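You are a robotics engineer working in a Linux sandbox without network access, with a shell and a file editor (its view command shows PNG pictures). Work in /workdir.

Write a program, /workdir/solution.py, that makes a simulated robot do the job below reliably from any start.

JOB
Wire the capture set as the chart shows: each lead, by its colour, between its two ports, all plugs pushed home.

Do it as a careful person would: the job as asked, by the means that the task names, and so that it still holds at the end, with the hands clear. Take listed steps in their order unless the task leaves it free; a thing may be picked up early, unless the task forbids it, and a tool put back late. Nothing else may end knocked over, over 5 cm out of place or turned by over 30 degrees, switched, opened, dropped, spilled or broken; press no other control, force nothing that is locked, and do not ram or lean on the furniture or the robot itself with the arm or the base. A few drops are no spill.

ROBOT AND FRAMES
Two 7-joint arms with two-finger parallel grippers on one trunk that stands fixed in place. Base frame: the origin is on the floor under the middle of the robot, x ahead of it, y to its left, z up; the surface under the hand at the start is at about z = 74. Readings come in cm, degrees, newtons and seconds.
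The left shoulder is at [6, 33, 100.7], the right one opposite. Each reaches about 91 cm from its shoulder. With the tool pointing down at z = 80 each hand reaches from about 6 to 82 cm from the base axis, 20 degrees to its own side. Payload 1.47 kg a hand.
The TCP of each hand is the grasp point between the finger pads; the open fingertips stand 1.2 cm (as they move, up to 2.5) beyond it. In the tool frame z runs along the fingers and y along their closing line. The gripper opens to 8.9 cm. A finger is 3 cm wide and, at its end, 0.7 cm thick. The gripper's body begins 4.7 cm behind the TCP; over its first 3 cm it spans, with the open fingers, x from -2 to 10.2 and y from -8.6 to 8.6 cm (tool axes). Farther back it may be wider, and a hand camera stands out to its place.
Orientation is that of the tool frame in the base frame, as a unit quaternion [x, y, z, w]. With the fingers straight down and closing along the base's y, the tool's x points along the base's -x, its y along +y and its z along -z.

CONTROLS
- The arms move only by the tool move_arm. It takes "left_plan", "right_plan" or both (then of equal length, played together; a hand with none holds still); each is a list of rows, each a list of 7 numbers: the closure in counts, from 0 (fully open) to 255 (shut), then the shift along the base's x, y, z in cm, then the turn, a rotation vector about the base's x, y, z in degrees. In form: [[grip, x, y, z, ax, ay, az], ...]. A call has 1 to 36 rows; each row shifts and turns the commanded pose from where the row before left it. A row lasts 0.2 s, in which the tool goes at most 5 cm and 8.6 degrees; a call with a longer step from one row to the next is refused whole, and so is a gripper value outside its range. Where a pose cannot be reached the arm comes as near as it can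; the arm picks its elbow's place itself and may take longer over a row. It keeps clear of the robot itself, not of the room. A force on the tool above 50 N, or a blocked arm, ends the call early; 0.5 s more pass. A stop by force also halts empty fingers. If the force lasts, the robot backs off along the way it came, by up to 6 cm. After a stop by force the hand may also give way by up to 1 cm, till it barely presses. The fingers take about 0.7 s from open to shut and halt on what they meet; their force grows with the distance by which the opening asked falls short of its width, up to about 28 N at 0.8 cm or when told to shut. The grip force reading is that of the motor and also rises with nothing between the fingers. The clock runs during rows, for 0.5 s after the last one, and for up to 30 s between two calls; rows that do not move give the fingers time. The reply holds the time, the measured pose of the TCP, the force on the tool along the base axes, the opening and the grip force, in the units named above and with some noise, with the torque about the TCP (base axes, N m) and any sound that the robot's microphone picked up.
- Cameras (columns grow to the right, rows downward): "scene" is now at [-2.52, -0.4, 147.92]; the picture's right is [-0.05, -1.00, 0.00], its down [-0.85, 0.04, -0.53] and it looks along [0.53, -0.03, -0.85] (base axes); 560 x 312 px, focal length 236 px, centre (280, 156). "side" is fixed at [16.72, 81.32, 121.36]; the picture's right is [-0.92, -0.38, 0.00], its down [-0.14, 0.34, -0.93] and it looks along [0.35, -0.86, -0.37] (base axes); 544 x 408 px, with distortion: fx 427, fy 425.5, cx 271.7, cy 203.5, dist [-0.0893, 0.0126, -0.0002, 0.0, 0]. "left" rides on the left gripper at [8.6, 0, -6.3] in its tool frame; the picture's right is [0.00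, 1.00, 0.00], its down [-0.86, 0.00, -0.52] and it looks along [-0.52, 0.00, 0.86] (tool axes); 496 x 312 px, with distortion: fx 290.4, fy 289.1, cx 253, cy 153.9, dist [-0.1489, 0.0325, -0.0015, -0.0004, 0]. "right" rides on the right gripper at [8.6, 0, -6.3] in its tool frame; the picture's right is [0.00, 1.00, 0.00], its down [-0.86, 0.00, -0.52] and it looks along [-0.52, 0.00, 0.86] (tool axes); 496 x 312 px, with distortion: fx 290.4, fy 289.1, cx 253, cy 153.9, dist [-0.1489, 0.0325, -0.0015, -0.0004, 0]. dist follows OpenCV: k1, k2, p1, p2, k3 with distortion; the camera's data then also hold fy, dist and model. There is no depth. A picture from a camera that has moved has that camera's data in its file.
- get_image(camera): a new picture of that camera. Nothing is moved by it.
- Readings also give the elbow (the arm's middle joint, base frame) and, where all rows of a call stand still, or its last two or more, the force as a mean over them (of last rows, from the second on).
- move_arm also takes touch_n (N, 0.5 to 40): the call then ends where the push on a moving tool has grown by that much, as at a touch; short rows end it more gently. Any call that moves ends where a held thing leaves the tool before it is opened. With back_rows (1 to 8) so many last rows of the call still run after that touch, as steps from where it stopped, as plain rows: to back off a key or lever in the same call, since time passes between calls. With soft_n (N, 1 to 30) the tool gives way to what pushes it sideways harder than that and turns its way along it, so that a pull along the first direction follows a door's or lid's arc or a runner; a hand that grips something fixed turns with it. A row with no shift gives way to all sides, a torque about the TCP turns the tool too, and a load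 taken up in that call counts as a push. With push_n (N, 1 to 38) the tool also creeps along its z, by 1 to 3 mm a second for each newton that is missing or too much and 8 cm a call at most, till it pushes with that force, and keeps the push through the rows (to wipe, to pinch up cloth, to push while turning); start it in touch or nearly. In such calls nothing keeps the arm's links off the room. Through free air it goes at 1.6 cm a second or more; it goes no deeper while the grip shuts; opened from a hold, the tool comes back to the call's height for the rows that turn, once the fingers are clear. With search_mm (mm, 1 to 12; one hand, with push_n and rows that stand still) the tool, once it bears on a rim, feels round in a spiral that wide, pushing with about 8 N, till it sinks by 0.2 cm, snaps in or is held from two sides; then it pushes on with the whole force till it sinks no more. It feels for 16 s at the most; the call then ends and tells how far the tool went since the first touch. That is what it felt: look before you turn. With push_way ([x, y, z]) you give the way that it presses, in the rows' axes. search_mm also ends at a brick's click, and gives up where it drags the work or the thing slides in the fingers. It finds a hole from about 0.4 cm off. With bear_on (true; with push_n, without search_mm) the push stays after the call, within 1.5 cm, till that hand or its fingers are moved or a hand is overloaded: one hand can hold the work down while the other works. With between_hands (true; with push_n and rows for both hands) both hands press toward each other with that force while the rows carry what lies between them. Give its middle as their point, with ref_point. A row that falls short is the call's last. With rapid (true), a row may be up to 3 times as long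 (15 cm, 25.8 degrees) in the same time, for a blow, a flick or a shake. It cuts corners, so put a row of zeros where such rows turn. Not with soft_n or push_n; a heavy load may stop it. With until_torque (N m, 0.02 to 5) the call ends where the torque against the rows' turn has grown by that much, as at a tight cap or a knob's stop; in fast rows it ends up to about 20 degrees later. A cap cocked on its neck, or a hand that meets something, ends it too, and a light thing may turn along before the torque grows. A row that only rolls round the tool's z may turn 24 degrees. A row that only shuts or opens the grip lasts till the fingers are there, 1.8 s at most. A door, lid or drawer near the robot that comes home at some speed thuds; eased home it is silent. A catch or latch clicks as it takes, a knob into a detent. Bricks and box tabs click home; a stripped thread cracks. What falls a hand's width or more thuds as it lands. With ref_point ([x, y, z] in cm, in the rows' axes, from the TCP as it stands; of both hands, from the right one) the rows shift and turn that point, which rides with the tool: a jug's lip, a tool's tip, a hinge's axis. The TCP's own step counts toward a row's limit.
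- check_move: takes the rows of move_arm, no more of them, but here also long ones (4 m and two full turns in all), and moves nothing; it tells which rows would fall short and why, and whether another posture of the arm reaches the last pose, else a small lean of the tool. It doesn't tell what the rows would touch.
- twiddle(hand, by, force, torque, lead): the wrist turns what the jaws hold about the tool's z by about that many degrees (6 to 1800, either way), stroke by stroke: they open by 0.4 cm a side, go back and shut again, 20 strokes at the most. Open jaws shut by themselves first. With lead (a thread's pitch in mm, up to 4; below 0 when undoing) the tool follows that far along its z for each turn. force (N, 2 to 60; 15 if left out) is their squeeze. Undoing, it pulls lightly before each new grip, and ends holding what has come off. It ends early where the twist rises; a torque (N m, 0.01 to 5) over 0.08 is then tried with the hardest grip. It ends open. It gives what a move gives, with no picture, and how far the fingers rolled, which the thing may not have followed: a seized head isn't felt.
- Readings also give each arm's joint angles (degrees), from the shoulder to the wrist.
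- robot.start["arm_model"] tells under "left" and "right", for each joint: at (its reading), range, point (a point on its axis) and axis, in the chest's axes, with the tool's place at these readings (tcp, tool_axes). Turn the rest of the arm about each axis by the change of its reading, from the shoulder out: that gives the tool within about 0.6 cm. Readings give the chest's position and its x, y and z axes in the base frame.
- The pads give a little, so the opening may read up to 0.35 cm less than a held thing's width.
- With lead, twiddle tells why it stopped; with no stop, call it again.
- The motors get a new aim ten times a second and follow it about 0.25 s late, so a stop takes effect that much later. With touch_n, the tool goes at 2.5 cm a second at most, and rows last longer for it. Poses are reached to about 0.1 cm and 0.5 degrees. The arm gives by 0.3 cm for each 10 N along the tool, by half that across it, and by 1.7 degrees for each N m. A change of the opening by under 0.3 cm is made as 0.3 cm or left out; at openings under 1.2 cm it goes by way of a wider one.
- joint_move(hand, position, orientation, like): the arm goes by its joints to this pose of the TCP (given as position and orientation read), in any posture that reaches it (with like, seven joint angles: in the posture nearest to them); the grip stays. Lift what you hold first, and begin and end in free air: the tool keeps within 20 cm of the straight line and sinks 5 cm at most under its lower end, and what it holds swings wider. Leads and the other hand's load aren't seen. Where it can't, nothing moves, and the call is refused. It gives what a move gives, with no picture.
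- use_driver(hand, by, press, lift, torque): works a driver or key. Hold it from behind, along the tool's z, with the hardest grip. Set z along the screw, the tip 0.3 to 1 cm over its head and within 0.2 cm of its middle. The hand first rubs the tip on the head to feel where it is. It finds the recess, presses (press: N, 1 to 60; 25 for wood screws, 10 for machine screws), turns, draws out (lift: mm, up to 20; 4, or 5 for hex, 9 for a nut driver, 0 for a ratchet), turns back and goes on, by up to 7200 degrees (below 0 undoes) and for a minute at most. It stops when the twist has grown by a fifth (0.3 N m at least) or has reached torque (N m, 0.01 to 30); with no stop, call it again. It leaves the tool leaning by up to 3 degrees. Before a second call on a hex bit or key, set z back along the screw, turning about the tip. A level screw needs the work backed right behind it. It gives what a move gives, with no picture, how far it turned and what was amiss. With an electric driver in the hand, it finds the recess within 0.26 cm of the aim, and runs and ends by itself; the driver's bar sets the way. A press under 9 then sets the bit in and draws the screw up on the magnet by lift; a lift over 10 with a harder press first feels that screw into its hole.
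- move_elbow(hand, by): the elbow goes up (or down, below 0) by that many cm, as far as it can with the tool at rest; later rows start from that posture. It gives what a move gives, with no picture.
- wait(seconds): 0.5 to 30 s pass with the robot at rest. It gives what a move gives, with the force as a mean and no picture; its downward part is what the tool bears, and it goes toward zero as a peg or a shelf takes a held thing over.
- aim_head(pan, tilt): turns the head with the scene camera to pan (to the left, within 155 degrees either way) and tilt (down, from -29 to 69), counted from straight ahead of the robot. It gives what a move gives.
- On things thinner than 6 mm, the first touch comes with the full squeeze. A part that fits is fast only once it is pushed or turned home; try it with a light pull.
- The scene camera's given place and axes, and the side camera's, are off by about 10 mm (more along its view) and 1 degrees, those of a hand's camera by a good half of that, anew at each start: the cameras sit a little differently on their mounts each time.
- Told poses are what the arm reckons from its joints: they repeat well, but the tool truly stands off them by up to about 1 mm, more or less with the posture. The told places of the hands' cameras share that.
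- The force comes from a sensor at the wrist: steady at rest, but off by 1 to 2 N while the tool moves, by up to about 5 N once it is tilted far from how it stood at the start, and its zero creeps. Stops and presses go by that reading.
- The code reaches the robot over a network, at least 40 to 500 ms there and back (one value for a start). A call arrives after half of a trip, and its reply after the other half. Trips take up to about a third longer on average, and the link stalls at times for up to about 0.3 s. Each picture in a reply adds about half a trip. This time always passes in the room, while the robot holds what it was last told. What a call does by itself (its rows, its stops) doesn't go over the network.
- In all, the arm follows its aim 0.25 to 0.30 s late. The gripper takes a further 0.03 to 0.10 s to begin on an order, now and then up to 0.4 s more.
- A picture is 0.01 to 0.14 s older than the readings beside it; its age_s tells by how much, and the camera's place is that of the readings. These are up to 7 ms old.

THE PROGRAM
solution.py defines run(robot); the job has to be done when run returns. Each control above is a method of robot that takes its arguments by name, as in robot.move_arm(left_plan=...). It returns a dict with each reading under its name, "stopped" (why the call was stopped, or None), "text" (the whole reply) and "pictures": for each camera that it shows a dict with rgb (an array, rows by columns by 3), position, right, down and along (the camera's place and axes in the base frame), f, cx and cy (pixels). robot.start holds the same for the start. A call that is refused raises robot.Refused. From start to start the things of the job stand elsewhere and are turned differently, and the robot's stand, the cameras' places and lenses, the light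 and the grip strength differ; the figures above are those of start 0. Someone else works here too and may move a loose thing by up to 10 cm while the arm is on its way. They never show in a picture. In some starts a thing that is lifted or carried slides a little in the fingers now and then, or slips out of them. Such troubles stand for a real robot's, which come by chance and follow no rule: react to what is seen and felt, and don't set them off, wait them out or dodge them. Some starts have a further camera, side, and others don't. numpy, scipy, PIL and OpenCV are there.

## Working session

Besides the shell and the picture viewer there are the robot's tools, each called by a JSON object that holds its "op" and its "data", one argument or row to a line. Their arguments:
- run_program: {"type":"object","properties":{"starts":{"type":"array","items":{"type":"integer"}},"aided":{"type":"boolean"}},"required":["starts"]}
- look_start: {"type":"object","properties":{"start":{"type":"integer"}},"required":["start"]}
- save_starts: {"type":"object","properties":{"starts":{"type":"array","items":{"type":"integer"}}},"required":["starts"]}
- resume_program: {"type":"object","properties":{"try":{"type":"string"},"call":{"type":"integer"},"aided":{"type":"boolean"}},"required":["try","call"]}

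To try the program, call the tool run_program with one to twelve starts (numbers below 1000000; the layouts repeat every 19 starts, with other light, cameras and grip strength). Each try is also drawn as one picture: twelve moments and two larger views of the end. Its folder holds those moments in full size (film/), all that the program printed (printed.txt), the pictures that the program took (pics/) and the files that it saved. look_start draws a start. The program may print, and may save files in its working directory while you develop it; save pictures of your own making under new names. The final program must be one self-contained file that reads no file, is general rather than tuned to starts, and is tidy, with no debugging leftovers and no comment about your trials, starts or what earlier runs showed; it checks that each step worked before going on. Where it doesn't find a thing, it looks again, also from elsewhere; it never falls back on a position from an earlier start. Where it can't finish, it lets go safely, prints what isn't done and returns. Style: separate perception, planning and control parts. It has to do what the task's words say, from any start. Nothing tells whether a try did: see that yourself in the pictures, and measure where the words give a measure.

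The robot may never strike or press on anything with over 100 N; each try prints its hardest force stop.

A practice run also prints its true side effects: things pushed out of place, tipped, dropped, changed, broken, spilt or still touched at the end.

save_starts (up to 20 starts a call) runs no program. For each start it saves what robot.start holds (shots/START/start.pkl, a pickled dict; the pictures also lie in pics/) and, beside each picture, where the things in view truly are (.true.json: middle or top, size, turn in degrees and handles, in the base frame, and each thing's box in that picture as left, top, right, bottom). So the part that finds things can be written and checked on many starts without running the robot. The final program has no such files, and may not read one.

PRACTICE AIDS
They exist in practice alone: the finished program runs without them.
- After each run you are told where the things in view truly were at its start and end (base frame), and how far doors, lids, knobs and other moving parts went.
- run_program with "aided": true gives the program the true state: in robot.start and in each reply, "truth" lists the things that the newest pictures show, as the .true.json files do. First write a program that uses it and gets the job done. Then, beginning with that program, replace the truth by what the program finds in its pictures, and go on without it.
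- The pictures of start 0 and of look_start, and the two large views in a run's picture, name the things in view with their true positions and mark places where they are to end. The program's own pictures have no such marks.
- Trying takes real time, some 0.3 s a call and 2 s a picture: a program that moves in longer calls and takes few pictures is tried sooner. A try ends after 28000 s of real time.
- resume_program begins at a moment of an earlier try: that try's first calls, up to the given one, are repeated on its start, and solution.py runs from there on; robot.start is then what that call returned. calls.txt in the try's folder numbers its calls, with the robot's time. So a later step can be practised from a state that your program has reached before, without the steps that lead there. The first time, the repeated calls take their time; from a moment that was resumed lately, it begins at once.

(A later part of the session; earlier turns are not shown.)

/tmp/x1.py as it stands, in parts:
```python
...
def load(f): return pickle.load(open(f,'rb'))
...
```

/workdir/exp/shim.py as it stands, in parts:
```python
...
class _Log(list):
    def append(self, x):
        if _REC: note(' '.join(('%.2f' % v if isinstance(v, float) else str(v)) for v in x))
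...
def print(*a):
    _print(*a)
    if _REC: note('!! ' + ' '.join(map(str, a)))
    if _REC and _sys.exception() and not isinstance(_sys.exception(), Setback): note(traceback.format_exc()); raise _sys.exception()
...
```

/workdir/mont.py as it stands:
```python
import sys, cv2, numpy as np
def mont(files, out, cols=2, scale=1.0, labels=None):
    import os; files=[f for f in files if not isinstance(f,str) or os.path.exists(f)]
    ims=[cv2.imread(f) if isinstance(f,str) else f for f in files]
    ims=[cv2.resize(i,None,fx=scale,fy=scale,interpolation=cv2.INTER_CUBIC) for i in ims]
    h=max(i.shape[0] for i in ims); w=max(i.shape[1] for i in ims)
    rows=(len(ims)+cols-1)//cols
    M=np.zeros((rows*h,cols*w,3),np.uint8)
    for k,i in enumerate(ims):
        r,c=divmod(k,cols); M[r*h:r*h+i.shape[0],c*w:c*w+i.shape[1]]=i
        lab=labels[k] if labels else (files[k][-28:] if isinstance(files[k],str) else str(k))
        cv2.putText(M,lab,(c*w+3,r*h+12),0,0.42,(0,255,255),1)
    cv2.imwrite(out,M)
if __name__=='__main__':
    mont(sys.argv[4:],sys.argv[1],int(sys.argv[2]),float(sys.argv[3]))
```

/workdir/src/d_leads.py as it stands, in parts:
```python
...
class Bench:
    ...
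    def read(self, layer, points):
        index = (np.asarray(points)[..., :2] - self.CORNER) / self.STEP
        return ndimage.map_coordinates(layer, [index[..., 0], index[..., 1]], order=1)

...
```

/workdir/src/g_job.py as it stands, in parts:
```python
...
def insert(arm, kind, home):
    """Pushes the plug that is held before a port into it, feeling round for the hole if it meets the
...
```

```bash
cd /workdir; cat > exp/brief.sh <<'E'
#!/bin/sh
# brief notes of a run: $1 run, $2 first call, $3 last call
awk -v a=${2:-0} -v b=${3:-99999} '$1>=a && $1<=b' /workdir/runs/$1/notes.txt | grep -E "==|!!|STOP|REFUSED|search|Trace|Error|cross|HEARD" | grep -v "HEARD snap" | cut -c1-4,12-150
E
chmod +x exp/brief.sh; for s in 1 8 14; do echo "#### $s"; exp/brief.sh 020_start$s; done
```

```text
#### 1
  50 == CARRY green -> [ 31.53 -47.48] 90 
  74 == CARRY orange -> [27.03 13.52] 0.0 
  94 == CARRY yellow -> [27.03 -0.48] 0.0 
 118 == PLUG orange [44.5  8.4] 0 -> 17.5
 146 == PLUG orange [50.1 19.4] -24 -> 28.4
 173 == CARRY yellow -> [27.03  1.52] 0.0 
 193 == PLUG yellow [44.2  6.4] 0 -> 9.2
 221 == PLUG yellow [45.4 -1.6] -30 -> -4.3
 249 == CARRY green -> [27.03  7.52] 0.0 
 269 == CARRY blue -> [ 31.53 -14.48] -90 
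 289 == PLUG green [44.1 12.8] 6 -> 5.0
 318 == PLUG green [45.9 -1. ] -12 -> -14.5
 347 == CARRY blue -> [27.03 17.52] 0.0 
 366 == PLUG blue [44.2 12.4] -6 -> 13.4
 395 == PLUG blue [45.  23.2] 18 -> 23.6
 418 == INSPECT
 477 == INSPECT
 510 !! Done: all plugs were seen home in their ports.
#### 8
  54 cross ('green', 'orange') {('orange', 'green')}
  58 cross ('green', 'yellow') {('yellow', 'green')}
  58 == CARRY orange -> [ 29.5  -24.45] -90 
  79 == CARRY orange -> [ 26.5  -48.45] 90 
  98 == CARRY blue -> [ 22.   -20.45] 0.0 
 125 == CARRY blue -> [ 22.   -20.45] 0.0 
 148 == CARRY blue -> [ 22.   -20.45] 0.0 
 167 == CARRY blue -> [ 22.   -20.45] 0.0 
 186 == CARRY green -> [22.   -8.45] 0.0 
 209 cross ('green', 'yellow') set()
 209 == CARRY yellow -> [22.   13.55] 0.0 
 230 == CARRY yellow -> [22.   15.55] 0.0 
 253 == CARRY yellow -> [22.   15.55] 0.0 
 272 == CARRY yellow -> [22.   15.55] 0.0 
 292 == CARRY green -> [22.   -2.45] 0.0 
 312 == PLUG green [39.1  1.6] -6 -> -5.1
 341 == PLUG green [ 41.3 -11.8] -12 -> -24.5
 370 == CARRY yellow -> [22.    3.55] 0.0 
 390 == PLUG yellow [39.3  8. ] 0 -> -0.9
 418 == PLUG yellow [45.2 -3.8] 12 -> -14.3
 425 !! Setback: the fingers met something beside the plug.
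 432 == PLUG yellow [45.3 -4. ] 12 -> -14.3
 438 !! Setback: the fingers met something beside the plug.
 445 == PLUG yellow [45.2 -3.8] 12 -> -14.3
 451 !! Setback: the fingers met something beside the plug.
 458 == UNPLUG yellow -0.9
 466 HEARD pop
 476 == CARRY yellow -> [22.    3.55] 0.0 
 496 == PLUG yellow [40.  1.] 6 -> -14.3
 524 == PLUG yellow [39.8  7.7] 60 -> -0.9
 553 == CARRY orange -> [22.    9.55] 0.0 
 573 == PLUG orange [39.2  5.8] 6 -> 7.5
 601 == PLUG orange [39.6 16.4] 30 -> 18.4
 630 == CARRY blue -> [22.    7.55] 0.0 
 647 !! Not done: these leads are not wired: blue.
#### 14
  54 cross ('blue', 'orange') {('orange', 'blue')}
  58 cross ('green', 'yellow') set()
  58 == CARRY orange -> [ 29.43 -22.47] -90 
  78 == CARRY yellow -> [21.93  0.53] 0.0 
  97 == CARRY orange -> [ 26.43 -52.47] 90 
 117 == PLUG yellow [38.8  6.6] 6 -> 4.1
 145 == PLUG yellow [40.4 -4.6] -30 -> -9.3
 172 == CARRY green -> [21.93  2.53] 0.0 
 172 !! Setback: no hand can take the green lead there.
 177 == CARRY orange -> [ 29.43 -22.47] -90 
 200 == CARRY orange -> [ 29.43 -22.47] -90 
 219 == CARRY orange -> [ 26.43 -52.47] 90 
 241 == CARRY blue -> [ 29.43 -22.47] -90 
 264 == PLUG green [45.1 12. ] -24 -> -0.1
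 288 !! Setback: the green plug does not go into its port.
 296 == PLUG green [44.9 12. ] -24 -> -0.1
 326 == PLUG green [41.8  7. ] 48 -> -19.5
 348 !! Setback: the green plug does not go into its port.
 356 == PLUG green [41.6  6.8] 36 -> -19.5
 379 !! Setback: the green plug does not go into its port.
 387 == PLUG green [41.5  6.1] 66 -> -19.5
 393 !! Setback: the fingers met something beside the plug.
 400 == UNPLUG green -0.1
 408 HEARD pop
 418 == PLUG green [37.7  1.9] 60 -> -0.1
 430 !! Setback: the fingers did not get the plug squarely.
 438 == CARRY orange -> [21.93 14.53] 0.0 
 460 == PLUG orange [38.9  9.6] 0 -> 12.5
 488 == PLUG orange [38.  19.6] -18 -> 23.4
 517 == CARRY green -> [21.93  2.53] 0.0 
 537 == PLUG green [29.9  6.5] -24 -> -0.1
 566 == PLUG green [27.7 -8.7] -54 -> -19.5
 589 !! Setback: the green plug does not go into its port.
 597 == PLUG green [25.2 -9.2] -84 -> -19.5
 620 !! Setback: the green plug does not go into its port.
 628 == PLUG green [25.  -9.3] -90 -> -19.5
 650 !! Setback: the green plug does not go into its port.
 658 == UNPLUG green -0.1
 666 HEARD pop
 676 == CARRY green -> [21.93  2.53] 0.0 
 692 !! Not done: these leads are not wired: blue, green.
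```

```bash
cd /workdir && grep -A16 "== PLUG" runs/020_start1/notes.txt | head -44 | cut -c1-150; grep -h "seat" runs/020_start{1,8}/notes.txt | cut -c13- | tr '\n' ';'
```

```text
 118  206.6 == PLUG orange [44.5  8.4] 0 -> 17.5
 122  213.5 fit left [44.44  8.22 74.42] -4.23 0.11 [-0.06 -0.18  0.  ]
 125  217.6 gap 1.73
 128  223.0 home [52.77 17.52 79.41]
 130  225.4    step [-0.96 17.49 79.41] [0. 0. 0.] False
 131  226.6    step [-0.73 17.49 79.33] [-2. -0. -0.] False
 132  227.8    step [-0.56 17.48 79.33] [-8.  1.  2.] False
 133  229.0    step [-0.4  17.51 79.35] [-11.  -1.   1.] False
 134  230.2    step [-0.29 17.51 79.34] [-15.   1.   4.] False
 135  231.4 HEARD snap
 135  231.4    step [ 0.1  17.5  79.35] [-12.  -0.  -0.] True
 140  237.5 seat 0.08 -0.11 0.04 0.04
 140  237.5 truth [([49.88, 19.37, 74.5], -22.0, 90), ([53.45, 17.5, 77.2], 0.0, 89)]
 146  243.6 survey o:[[55, 18, 6], [50, 19, -24]] b:[[43, -9, 24], [45, -14, 24]] y:[[43, -1, 12], [43, 2, 12]] g:[[36, -30, 90], [27, -30, 90]]
 146  243.6 == PLUG orange [50.1 19.4] -24 -> 28.4
 150  249.4 fit left [49.99 19.36 74.42] -22.04 0.16 [-0.11 -0.04  0.  ]
 153  254.4 gap 1.73
 156  259.5 home [52.77 28.42 79.41]
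 158  261.9    step [-1.11 28.36 79.29] [-3. -0. -1.] False
 159  263.1    step [-0.96 28.4  79.32] [-8.  0.  1.] False
 160  264.3    step [-0.8  28.39 79.31] [-12.   1.   4.] False
 161  265.5    step [-0.7  28.41 79.34] [-14.  -0.   1.] False
 162  266.7 HEARD snap
 162  266.7    step [-0.3  28.4  79.34] [-13.   0.  -0.] True
 167  272.7 seat 0.16 -0.06 -0.24 0.02
 167  272.7 truth [([53.45, 28.4, 77.2], 0.0, 89), ([53.25, 17.25, 77.1], 7.0, 95)]
 173  278.9 survey b:[[43, -9, 24], [45, -14, 24]] y:[[43, -1, 18], [43, 2, 12]] g:[[36, -30, 90], [27, -30, 90]]
 173  278.9 4.69 190 ((1, 7), (0, 15), (0, -2), (1, -2), (2, 5), (2, -2))
 173  278.9 == CARRY yellow -> [27.03  1.52] 0.0 
 176  289.3 pinch left [25.25 -2.25 74.17] 259.83 2.20 0.00 -0.17 -0.68
 180  296.2 down [-0.04  0.    0.11]
--
 193  324.2 == PLUG yellow [44.2  6.4] 0 -> 9.2
 197  330.6 fit left [44.13  6.25 74.47] -0.83 0.08 [-0.07 -0.15  0.  ]
 200  334.5 gap 2.11
 203  339.6 home [52.77  9.17 79.36]
 205  341.9    step [-0.96  9.21 79.35] [ 0. -0. -0.] False
 206  343.1    step [-0.74  9.18 79.21] [-3. -1. -1.] False
 207  344.3    step [-0.61  9.16 79.24] [-7.  0.  1.] False
 208  345.5    step [-0.43  9.13 79.23] [-11.   0.   3.] False
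 209  346.7    step [-0.34  9.12 79.27] [-15.   0.   3.] False
 210  347.9 HEARD snap
 210  347.9    step [ 0.05  9.13 79.3 ] [-12.  -1.  -0.] True
 215  353.9 seat 0.12 -0.03 -0.28 0.07
seat 0.08 -0.11 0.04 0.04;seat 0.16 -0.06 -0.24 0.02;seat 0.12 -0.03 -0.28 0.07;seat 0.03 -0.05 -0.99 0.14;seat 0.08 0.04 0.70 0.01;seat 0.11 -0.04 0.10 0.00;seat 0.13 0.08 0.16 0.02;seat -0.03 -0.01 -0.41 0.01;seat 0.11 0.01 0.14 0.02;seat 0.01 -0.01 -0.41 0.01;seat 0.41 0.17 6.20 0.05;seat 0.11 -0.04 -0.42 0.03;seat 0.02 0.02 0.35 0.02;seat 0.10 -0.01 -0.34 0.09;seat 0.22 0.05 0.34 0.02;seat 0.23 -0.03 -0.12 0.04;seat 0.14 -0.06 -0.51 0.16;seat 0.09 -0.03 0.22 0.00;seat 0.09 0.00 0.18 0.02;seat -0.03 -0.02 -0.27 0.01;seat 0.09 -0.03 -0.41 0.03;seat 0.04 0.03 -0.03 0.02;seat 0.12 -0.02 -0.18 0.08;seat 0.26 -0.01 -0.16 0.03;seat 0.13 -0.04 -0.53 0.16;seat 0.08 -0.05 0.14 0.01;seat 0.00 -0.00 0.76 0.00;seat 0.00 -0.04 0.76 0.00;seat 0.12 0.04 0.01 0.02;seat 0.16 0.05 0.05 0.01;seat 0.05 0.05 -0.12 0.01;seat -0.08 0.01 -0.18 0.03;seat 0.04 -0.01 0.36 0.02;seat 0.05 0.06 0.59 0.01;
```

```bash
cd /workdir && awk '$1>=50 && $1<=312' runs/020_start8/notes.txt | grep -E "survey|==|pinch|\(\(" | cut -c1-4,12-190
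```

```text
  50 survey o:[[46, -6, -36], [43, -10, -36]] b:[[36, -19, -24], [37, -15, -24]] y:[[43, 12, 12], [43, 17, 12]] g:[[40, 5, -18], [39, 1, -12]]
  58 9.73 1881 ((0, 18), (2, 20), (3, 8), (1, 15), (3, -2), (1, -2), (0, 12), (0, -2), (2, 7), (2, -2))
  58 == CARRY orange -> [ 29.5  -24.45] -90 
  62 pinch right [28.79  0.29 74.22] 104.88 2.20 1.75 0.50 -62.79
  79 survey o:[[32, -40, -114], [25, -41, -108]] b:[[37, -14, -18], [35, -19, -24]] y:[[43, 12, 12], [43, 17, 12]] g:[[37, -4, -36], [40, 6, -18]]
  79 14.52 1234 ((0, 18), (1, 0), (3, 6), (1, 12), (3, 1), (3, -2), (2, 1), (1, -2), (0, 12), (0, -2), (2, 7), (2, -2))
  79 == CARRY orange -> [ 26.5  -48.45] 90 
  82 pinch right [ 30.76 -23.24  74.22] 13.09 2.20 0.00 -0.20 173.12
  98 survey o:[[22, -32, 84], [31, -31, 90]] b:[[37, -14, -18], [35, -19, -24]] y:[[43, 12, 12], [43, 17, 12]] g:[[37, -4, -36], [40, 6, -18]]
  98 14.32 1324 ((1, 0), (3, 6), (1, 12), (3, 1), (3, -2), (2, 1), (1, -2), (0, 12), (0, -2), (2, 7), (2, -2))
  98 == CARRY blue -> [ 22.   -20.45] 0.0 
 106 pinch left [20.06 -9.36 74.22] 32.81 2.20 1.50 0.44 20.18
 125 survey o:[[31, -31, 90], [22, -32, 84]] b:[[38, -22, 18], [39, -16, 6]] y:[[43, 13, 12], [43, 17, 12]] g:[[37, -4, -36], [40, 6, -18]]
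 125 14.82 1337 ((1, 0), (3, 6), (1, 12), (3, 1), (3, -2), (2, 1), (1, -2), (0, 12), (0, -2), (2, 7), (2, -2))
 125 == CARRY blue -> [ 22.   -20.45] 0.0 
 132 pinch left [ 21.44 -20.29  74.22] 237.85 2.20 1.00 0.08 5.99
 148 survey o:[[31, -31, 90], [22, -32, 84]] b:[[39, -22, 12], [39, -15, 6]] y:[[43, 13, 12], [43, 17, 12]] g:[[37, -4, -36], [40, 6, -24]]
 148 15.52 1365 ((1, 0), (3, 6), (1, 12), (3, 1), (3, -2), (2, 1), (1, -2), (0, 12), (0, -2), (2, 7), (2, -2))
 148 == CARRY blue -> [ 22.   -20.45] 0.0 
 151 pinch left [ 21.79 -20.11  74.22] 247.42 2.20 1.25 0.22 -4.33
 167 survey o:[[31, -31, 90], [22, -32, 84]] b:[[39, -23, 12], [39, -15, 12]] y:[[43, 13, 12], [43, 17, 12]] g:[[37, -4, -36], [40, 6, -18]]
 167 16.22 1408 ((1, 0), (3, 6), (1, 12), (3, 1), (3, -2), (2, 1), (1, -2), (0, 12), (0, -2), (2, 7), (2, -2))
 167 == CARRY blue -> [ 22.   -20.45] 0.0 
 170 pinch left [ 21.62 -20.41  74.22] 249.62 2.20 0.50 -0.10 4.15
 186 survey o:[[31, -31, 90], [22, -32, 84]] b:[[39, -17, 0], [40, -22, 12]] y:[[43, 13, 12], [43, 17, 12]] g:[[37, -4, -36], [40, 6, -24]]
 186 15.81 1884 ((3, 6), (1, 12), (3, 1), (3, -2), (2, 1), (1, -2), (0, 12), (0, -2), (2, 7), (2, -2))
 186 == CARRY green -> [22.   -8.45] 0.0 
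 189 pinch left [22.17  7.44 74.22] 263.47 2.20 0.25 -0.09 15.94
 206 survey o:[[31, -32, 90], [22, -32, 84]] b:[[40, -22, 12], [39, -17, 0]] y:[[39, 9, 84], [42, 11, 90]] g:[[38, -7, -18], [39, -14, -6]]
 209 12.62 1841 ((2, 17), (0, 11), (2, 18), (0, 12), (0, -2), (1, 14), (1, -2), (3, -2), (2, 7), (2, -2))
 209 == CARRY yellow -> [22.   13.55] 0.0 
 214 pinch right [42.31 -8.3  74.22] 19.57 2.20 0.25 -0.07 -97.81
 230 survey o:[[22, -32, 78], [32, -31, 84]] b:[[39, -17, 0], [40, -22, 12]] y:[[40, 17, -6], [40, 8, -6]] g:[[40, -14, -6], [35, 3, 36]]
 230 12.87 2258 ((2, 18), (3, 6), (1, 12), (3, 1), (3, -2), (2, 4), (1, -2), (0, 12), (0, -2), (2, 7), (2, -2))
 230 == CARRY yellow -> [22.   15.55] 0.0 
 237 pinch right [21.8  13.57 74.22] 98.07 2.20 0.25 -0.19 5.53
 253 survey o:[[22, -32, 78], [32, -31, 84]] b:[[39, -17, 0], [40, -22, 12]] y:[[40, 10, -6], [39, 20, 0]] g:[[40, -14, -6], [35, 3, 36]]
 253 13.67 2309 ((2, 18), (3, 6), (1, 12), (3, 1), (3, -2), (2, 4), (1, -2), (0, 12), (0, -2), (2, 7), (2, -2))
 253 == CARRY yellow -> [22.   15.55] 0.0 
 256 pinch right [21.79 15.41 74.22] 101.27 2.20 0.25 -0.21 2.03
 272 survey o:[[22, -32, 78], [32, -31, 84]] b:[[39, -17, 0], [40, -22, 12]] y:[[39, 20, 0], [39, 10, 0]] g:[[40, -14, -6], [35, 3, 36]]
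 272 14.47 2319 ((2, 18), (3, 6), (1, 12), (3, 1), (3, -2), (2, 4), (1, -2), (0, 12), (0, -2), (2, 7), (2, -2))
 272 == CARRY yellow -> [22.   15.55] 0.0 
 275 pinch right [21.77 15.42 74.22] 103.10 2.20 0.25 -0.21 0.32
 292 survey o:[[22, -32, 78], [32, -31, 84]] b:[[39, -17, 0], [40, -22, 12]] y:[[39, 10, -6], [39, 21, 0]] g:[[40, -14, -6], [35, 3, 36]]
 292 16.20 890 ((3, 9), (3, -2), (2, 12), (2, -2), (0, 15), (0, -2), (1, 14), (1, -2))
 292 == CARRY green -> [22.   -2.45] 0.0 
 295 pinch right [21.22 -9.8  74.22] 110.72 2.20 0.25 -0.22 -10.99
 312 survey o:[[32, -32, 90], [22, -32, 84]] b:[[39, -17, 0], [40, -22, 6]] y:[[39, 10, -6], [39, 20, 0]] g:[[39, -9, -6], [39, 2, -6]]
 312 15.21 826 ((3, -2), (2, 12), (2, -2), (0, 15), (0, -2), (1, 14), (1, -2))
 312 == PLUG green [39.1  1.6] -6 -> -5.1
```

```bash
cd /workdir && cat > exp/surveys.py <<'E'
import sys,re,glob,os; sys.path.insert(0,'/workdir')
from mont import mont
import cv2
run,a,b=sys.argv[1],int(sys.argv[2]),int(sys.argv[3])
ims=[];lab=[]
L=open(f'/workdir/runs/{run}/notes.txt').read().splitlines()
for i,l in enumerate(L):
    w=l.split()
    if len(w)>2 and w[2]=='survey' and a<=int(w[0])<=b:
        n=int(w[0]); P=[cv2.imread(f'/workdir/runs/{run}/p{k:04d}.jpg') for k in (n,n-2) if os.path.exists(f'/workdir/runs/{run}/p{k:04d}.jpg')]
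        im=P[0] if len(P)<2 else cv2.max(*P)
        nx=next((x.split('== ')[1] for x in L[i:] if '== ' in x),'')
        ims.append(im); lab.append(f'{n} {nx[:34]}')
mont(ims,'/workdir/v/a.png',4,labels=lab)
E
python3 exp/surveys.py 020_start8 50 312
```

```text
(no output)
```

View /workdir/v/a.png

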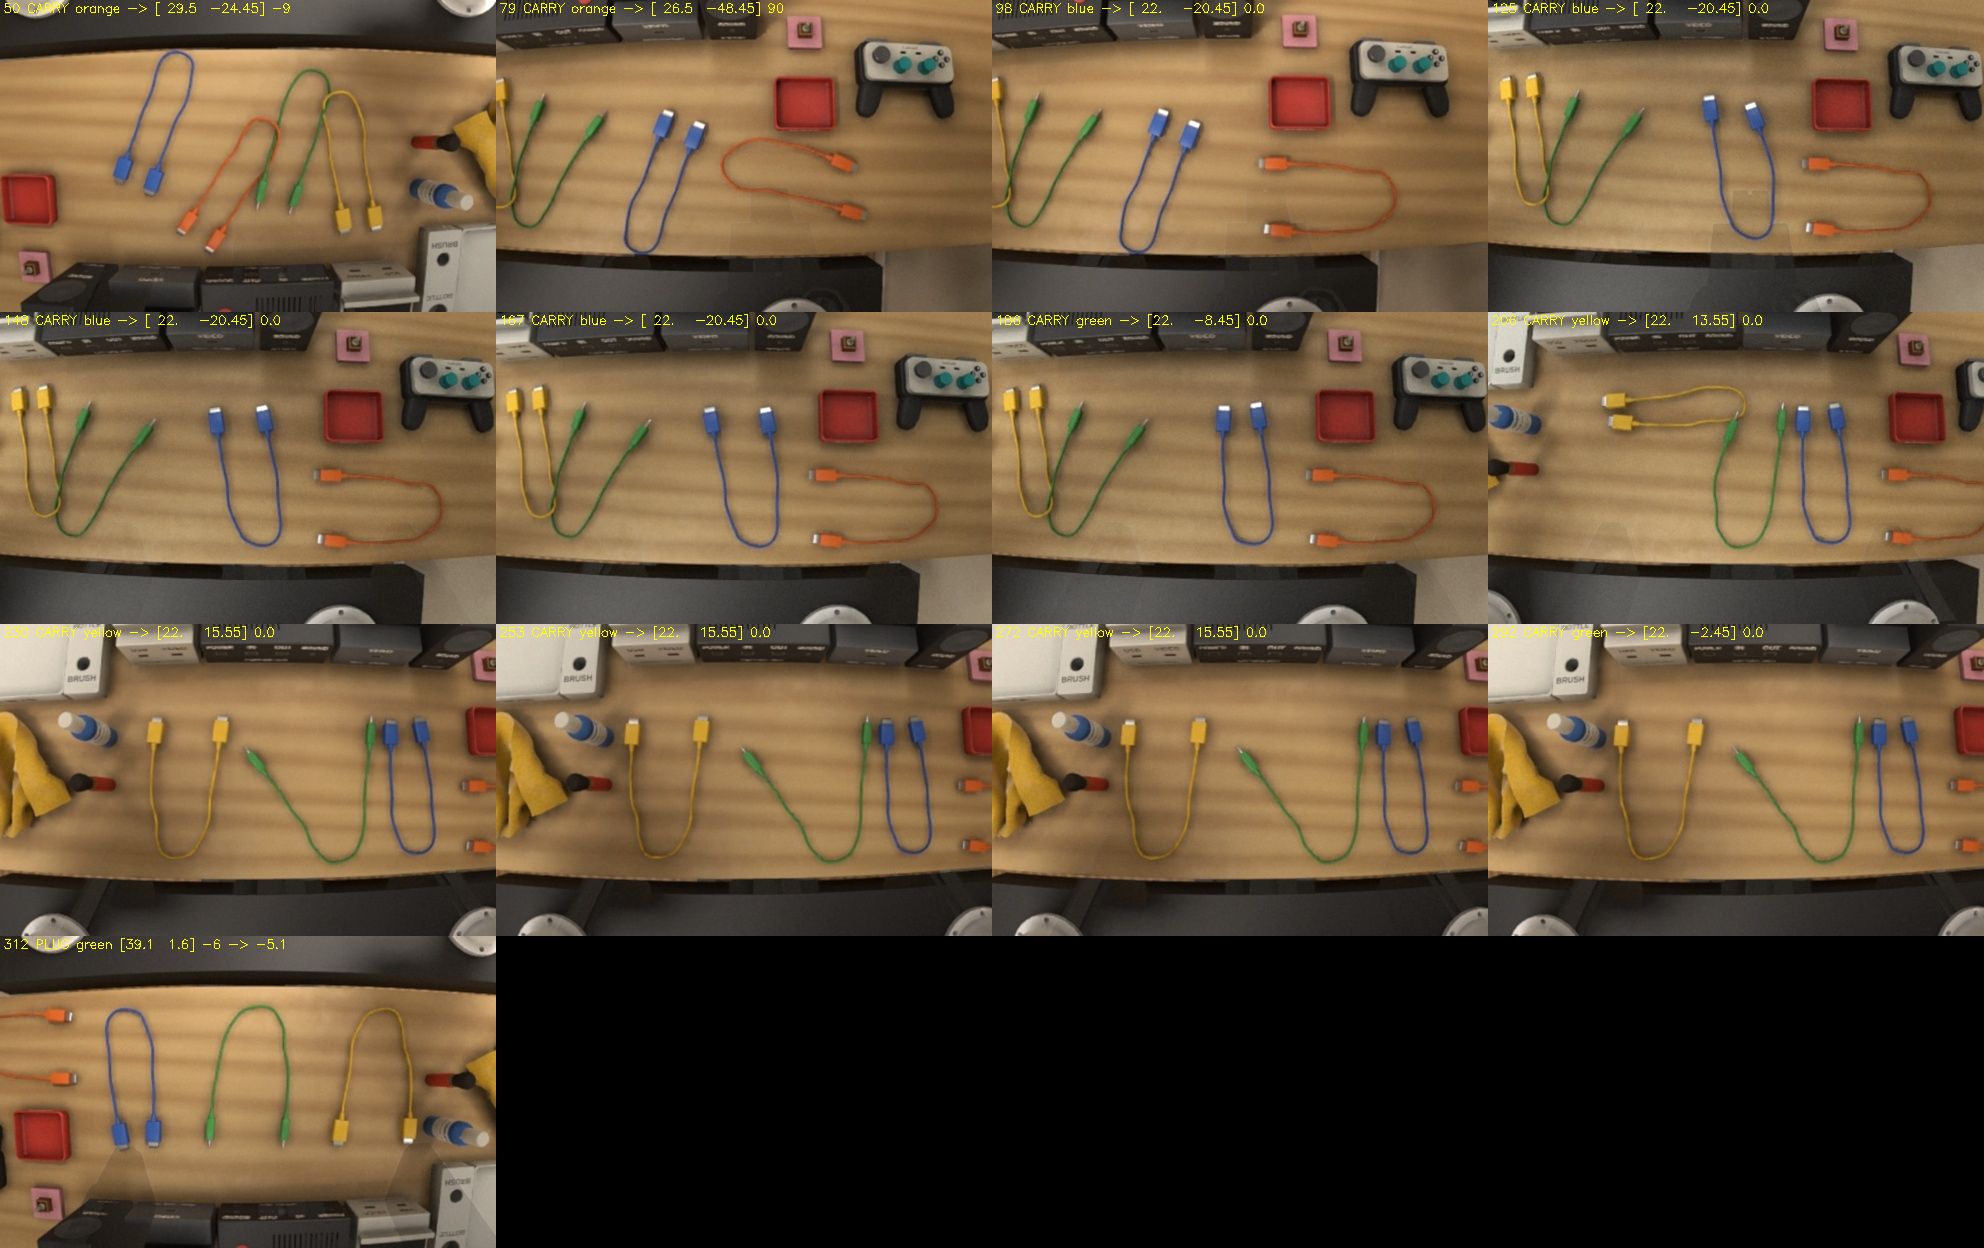

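```bash
cd /workdir && awk '($1>=264 && $1<=290)||($1>=326 && $1<=350)||($1>=566 && $1<=590)' runs/020_start14/notes.txt | cut -c1-4,12-150; python3 exp/surveys.py 020_start14 170 700
```

```text
 264 survey o:[[21, -37, 54], [32, -36, 84]] b:[[33, -40, -96], [24, -40, -90]] g:[[47, 16, -24], [45, 12, -24]]
 264 15.09 494 ((2, -2), (0, 16), (0, -2), (1, 15), (1, -2))
 264 == PLUG green [45.1 12. ] -24 -> -0.1
 268 fit right [45.12 11.92 74.48] -24.28 0.00 [ 0.02 -0.08  0.  ]
 271 gap 1.21
 274 home [47.67 -0.12 79.29]
 276    step [-1.41 -0.19 79.2 ] [ 0.  0. -0.] False
 277    step [-1.19 -0.1  79.15] [-2.  0. -1.] False
 278    step [-0.96 -0.08 79.03] [-4.  0. -2.] False
 279    step [-0.88 -0.07 79.06] [-10.  -2.   3.] False
 280    step [-0.62 -0.09 79.07] [-10.  -0.   1.] False
 281    step [-0.57 -0.09 79.09] [-15.  -2.   3.] False
 282    step [-0.55 -0.06 79.1 ] [-20.  -2.   3.] False
 283    step [-0.5  -0.09 79.11] [-23.  -0.   1.] False
 288 !! Setback: the green plug does not go into its port.
 326 survey o:[[21, -37, 54], [32, -36, 84]] b:[[33, -40, -96], [24, -40, -90]] g:[[50, -1, 0], [42, 7, 48]]
 326 == PLUG green [41.8  7. ] 48 -> -19.5
 330 fit right [41.8   7.09 74.48] 43.52 0.04 [0.   0.09 0.  ]
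 333 gap 1.21
 336 home [ 47.67 -19.47  79.29]
 338    step [ -1.42 -19.46  79.29] [ 0. -0. -0.] False
 339    step [ -1.12 -19.54  79.28] [ 0. -0.  0.] False
 340    step [ -1.   -19.46  79.18] [-5. -0.  1.] False
 341    step [ -0.97 -19.46  79.17] [-11.  -0.   3.] False
 342    step [ -0.93 -19.43  79.13] [-15.  -1.   3.] False
 343    step [ -0.9  -19.44  79.15] [-22.  -0.   4.] False
 348 !! Setback: the green plug does not go into its port.
 566 survey b:[[24, -40, -90], [33, -40, -96]] g:[[50, 0, 0], [28, -9, -54]]
 566 == PLUG green [27.7 -8.7] -54 -> -19.5
 570 fit right [27.87 -8.38 74.48] -57.37 0.05 [0.17 0.32 0.  ]
 573 gap 1.21
 576 home [ 47.67 -19.47  79.29]
 578    step [ -1.46 -19.53  79.34] [ 0. -0.  0.] False
 579    step [ -1.14 -19.44  79.35] [ 0. -0.  0.] False
 580    step [ -1.05 -19.48  79.21] [-5.  0.  1.] False
 581    step [ -1.01 -19.48  79.19] [-12.  -0.   3.] False
 582    step [ -0.97 -19.49  79.2 ] [-16.   1.   3.] False
 583    step [ -0.94 -19.49  79.22] [-21.  -0.   3.] False
 584    step [ -0.92 -19.48  79.23] [-24.  -1.   3.] False
 589 !! Setback: the green plug does not go into its port.
```

View /workdir/v/a.png

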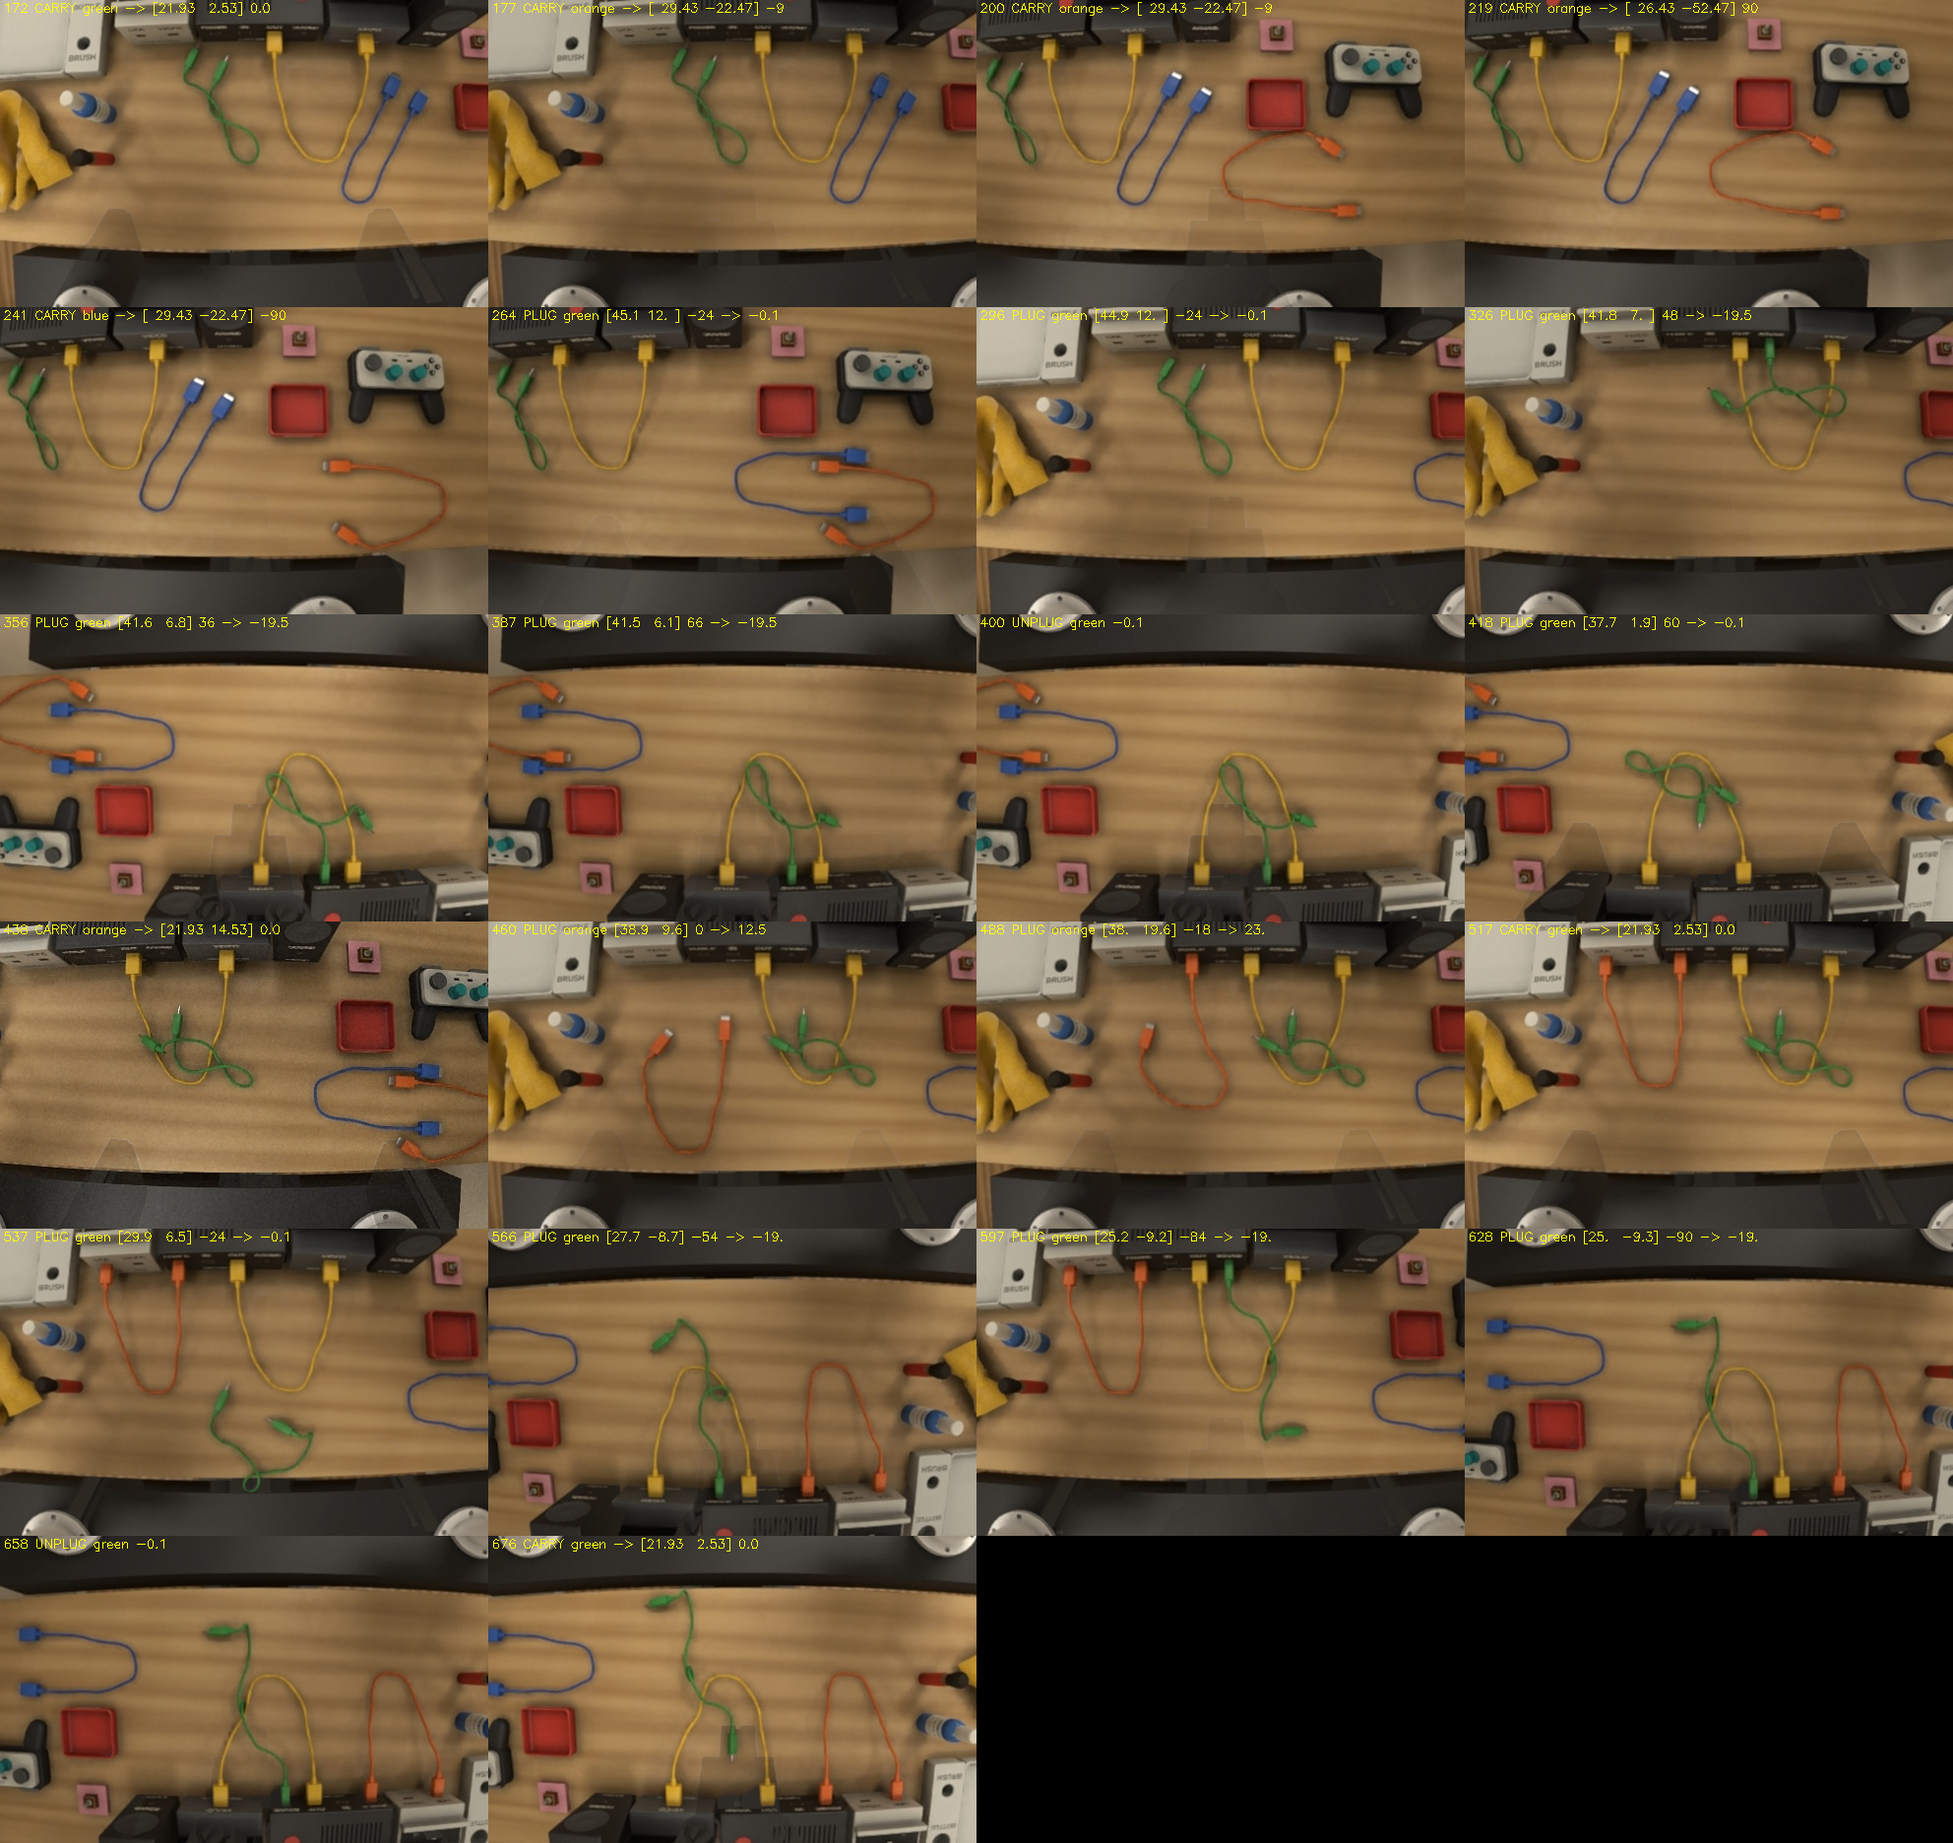

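```bash
cd /workdir && cat > exp/picks.py <<'E'
import pickle,sys,numpy as np
for run in sys.argv[1:]:
    st,calls=pickle.load(open(f'/workdir/runs/{run}/record.pkl','rb')); print(run)
    L=[l.split() for l in open(f'/workdir/runs/{run}/notes.txt') if l[:4].strip().isdigit()]
    for i,w in enumerate(L):
        if w[2]=='fit':
            n=int(w[0]); col=next(x[4] for x in L[i::-1] if x[2:4]==['==','PLUG']); xy=[float(v) for v in ' '.join(w[4:]).replace('[',' ').replace(']',' ').split()[:2]]
            T=[t for t in calls[n-1][2].get('truth',[]) if t['name']==col+' plug']
            t=min(T,key=lambda t:np.linalg.norm(np.array(t['centre'][:2])-xy)) if T else {}
            rest=[]
            for x in L[i+1:]:
                if x[2] in('==','survey'): break
                rest.append(x)
            steps=[' '.join(x[3:]).replace('[',' ').replace(']',' ').split() for x in rest if x[2]=='step']
            print(n,col,w[3][0],'z',t.get('centre',[0,0,0])[2],'yaw',t.get('yaw'),'tilt',t.get('tilt'),'| n',len(steps),'last',steps[-1][0:1]+steps[-1][2:] if steps else '','maxF',min([float(s[3]) for s in steps],default=0),'search'*any(x[2]=='search' for x in rest),' '.join(' '.join(x[4:9]) for x in rest if x[2]=='!!'))
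E
python3 exp/picks.py 020_start14 020_start8 020_start1 | tr -d "'"; python3 -c "
import pickle
st,calls=pickle.load(open('/workdir/runs/020_start14/record.pkl','rb'))
print([t for t in calls[569][2]['truth'] if 'green' in t['name']])"
```

```text
020_start14
121 yellow r z 74.6 yaw -86.0 tilt 90 | n 6 last [-0.03, 79.37, -11., 0., -0., True] maxF -13.0  
149 yellow r z 74.6 yaw -117.0 tilt 90 | n 5 last [-0.12, 79.36, -10., 0., -1., True] maxF -13.0  
268 green r z 74.6 yaw -114.0 tilt 90 | n 8 last [-0.5, 79.11, -23., -0., 1., False] maxF -23.0  the green plug does not
300 green r z 74.6 yaw -115.0 tilt 90 | n 8 last [0.01, 79.31, -14., 1., -1., True] maxF -15.0  
330 green r z 74.9 yaw -46.0 tilt 70 | n 6 last [-0.9, 79.15, -22., -0., 4., False] maxF -22.0  the green plug does not
360 green r z 74.9 yaw -25.0 tilt 79 | n 7 last [-0.62, 79.56, -22., -1., 6., False] maxF -22.0  the green plug does not
391 green r z 75.0 yaw 101.0 tilt 65 | n 0 last  maxF 0  the fingers met something beside
427 green l z 75.0 yaw 116.0 tilt 71 | n 0 last  maxF 0  the fingers did not get
464 orange r z 74.5 yaw -91.0 tilt 90 | n 6 last [-0.08, 79.31, -12., 0., -1., True] maxF -15.0  
492 orange r z 74.5 yaw -106.0 tilt 90 | n 7 last [-0.05, 79.35, -15., -1., -0., True] maxF -15.0  
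541 green r z 74.6 yaw -115.0 tilt 90 | n 7 last [-0.03, 79.28, -13., -1., 0., True] maxF -13.0  
570 green r z 74.9 yaw -147.0 tilt 70 | n 7 last [-0.92, 79.23, -24., -1., 3., False] maxF -24.0  the green plug does not
601 green r z 74.9 yaw 180.0 tilt 69 | n 7 last [-0.79, 79.22, -23., 1., 2., False] maxF -23.0  the green plug does not
632 green r z 74.9 yaw 178.0 tilt 69 | n 6 last [-0.93, 79.22, -23., -1., 5., False] maxF -23.0  the green plug does not
020_start8
316 green r z 74.6 yaw -95.0 tilt 90 | n 7 last [-0.04, 79.39, -11., 1., -1., True] maxF -13.0  
345 green r z 74.6 yaw -104.0 tilt 90 | n 7 last [-0.03, 79.35, -13., -0., 0., True] maxF -15.0  
394 yellow r z 74.6 yaw 87.0 tilt 90 | n 6 last [-0.05, 79.32, -11., 1., -1., True] maxF -13.0  
422 yellow r z 74.6 yaw 104.0 tilt 90 | n 0 last  maxF 0  the fingers met something beside
436 yellow r z 74.6 yaw 104.0 tilt 90 | n 0 last  maxF 0  the fingers met something beside
449 yellow r z 74.6 yaw 104.0 tilt 90 | n 0 last  maxF 0  the fingers met something beside
500 yellow r z 74.6 yaw 97.0 tilt 90 | n 6 last [0.07, 79.39, -11., 1., -2., True] maxF -14.0  
529 yellow l z 74.6 yaw 148.0 tilt 90 | n 6 last [0.05, 79.3, -12., -1., -1., True] maxF -14.0  
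577 orange r z 74.5 yaw -84.0 tilt 90 | n 6 last [-0.04, 79.4, -11., -0., 1., True] maxF -13.0  
605 orange r z 74.5 yaw -62.0 tilt 90 | n 7 last [-0.01, 79.44, -13., 2., -1., True] maxF -15.0  
020_start1
122 orange l z 74.5 yaw -94.0 tilt 90 | n 6 last [0.1, 79.35, -12., -0., -0., True] maxF -15.0  
150 orange l z 74.5 yaw -112.0 tilt 90 | n 5 last [-0.3, 79.34, -13., 0., -0., True] maxF -14.0  
197 yellow l z 74.6 yaw -91.0 tilt 90 | n 6 last [0.05, 79.3, -12., -1., -0., True] maxF -15.0  
225 yellow l z 74.6 yaw -123.0 tilt 90 | n 6 last [-0.03, 79.41, -12., -0., -1., True] maxF -14.0  
293 green r z 74.6 yaw -89.0 tilt 90 | n 7 last [-0.03, 79.25, -12., -1., 1., True] maxF -13.0  
322 green r z 74.6 yaw -101.0 tilt 90 | n 7 last [-0.08, 79.46, -12., 0., 0., True] maxF -13.0  
370 blue r z 74.6 yaw -95.0 tilt 90 | n 7 last [0.05, 79.31, -13., -0., -1., True] maxF -15.0  
400 blue l z 74.6 yaw -73.0 tilt 88 | n 6 last [0.09, 79.33, -11., -0., -1., True] maxF -13.0  
[{'name': 'green lead', 'centre': [34.3, -2.0, 75.7], 'corners': [[24.9, -5.2, 75.0], [24.8, -5.7, 75.8], [46.2, -0.1, 77.2], [46.2, -0.1, 77.2]], 'top_z': 77.2}, {'name': 'green plug', 'centre': [28.2, -8.8, 74.9], 'size': [1.2, 1.2, 4.4], 'yaw': -147.0, 'tilt': 70, 'foot_top_z': [73.5, 76.2]}, {'name': 'green plug', 'centre': [49.2, -0.1, 77.2], 'size': [1.2, 1.2, 4.4], 'yaw': -90.0, 'tilt': 90, 'foot_top_z': [76.6, 77.8]}]
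```

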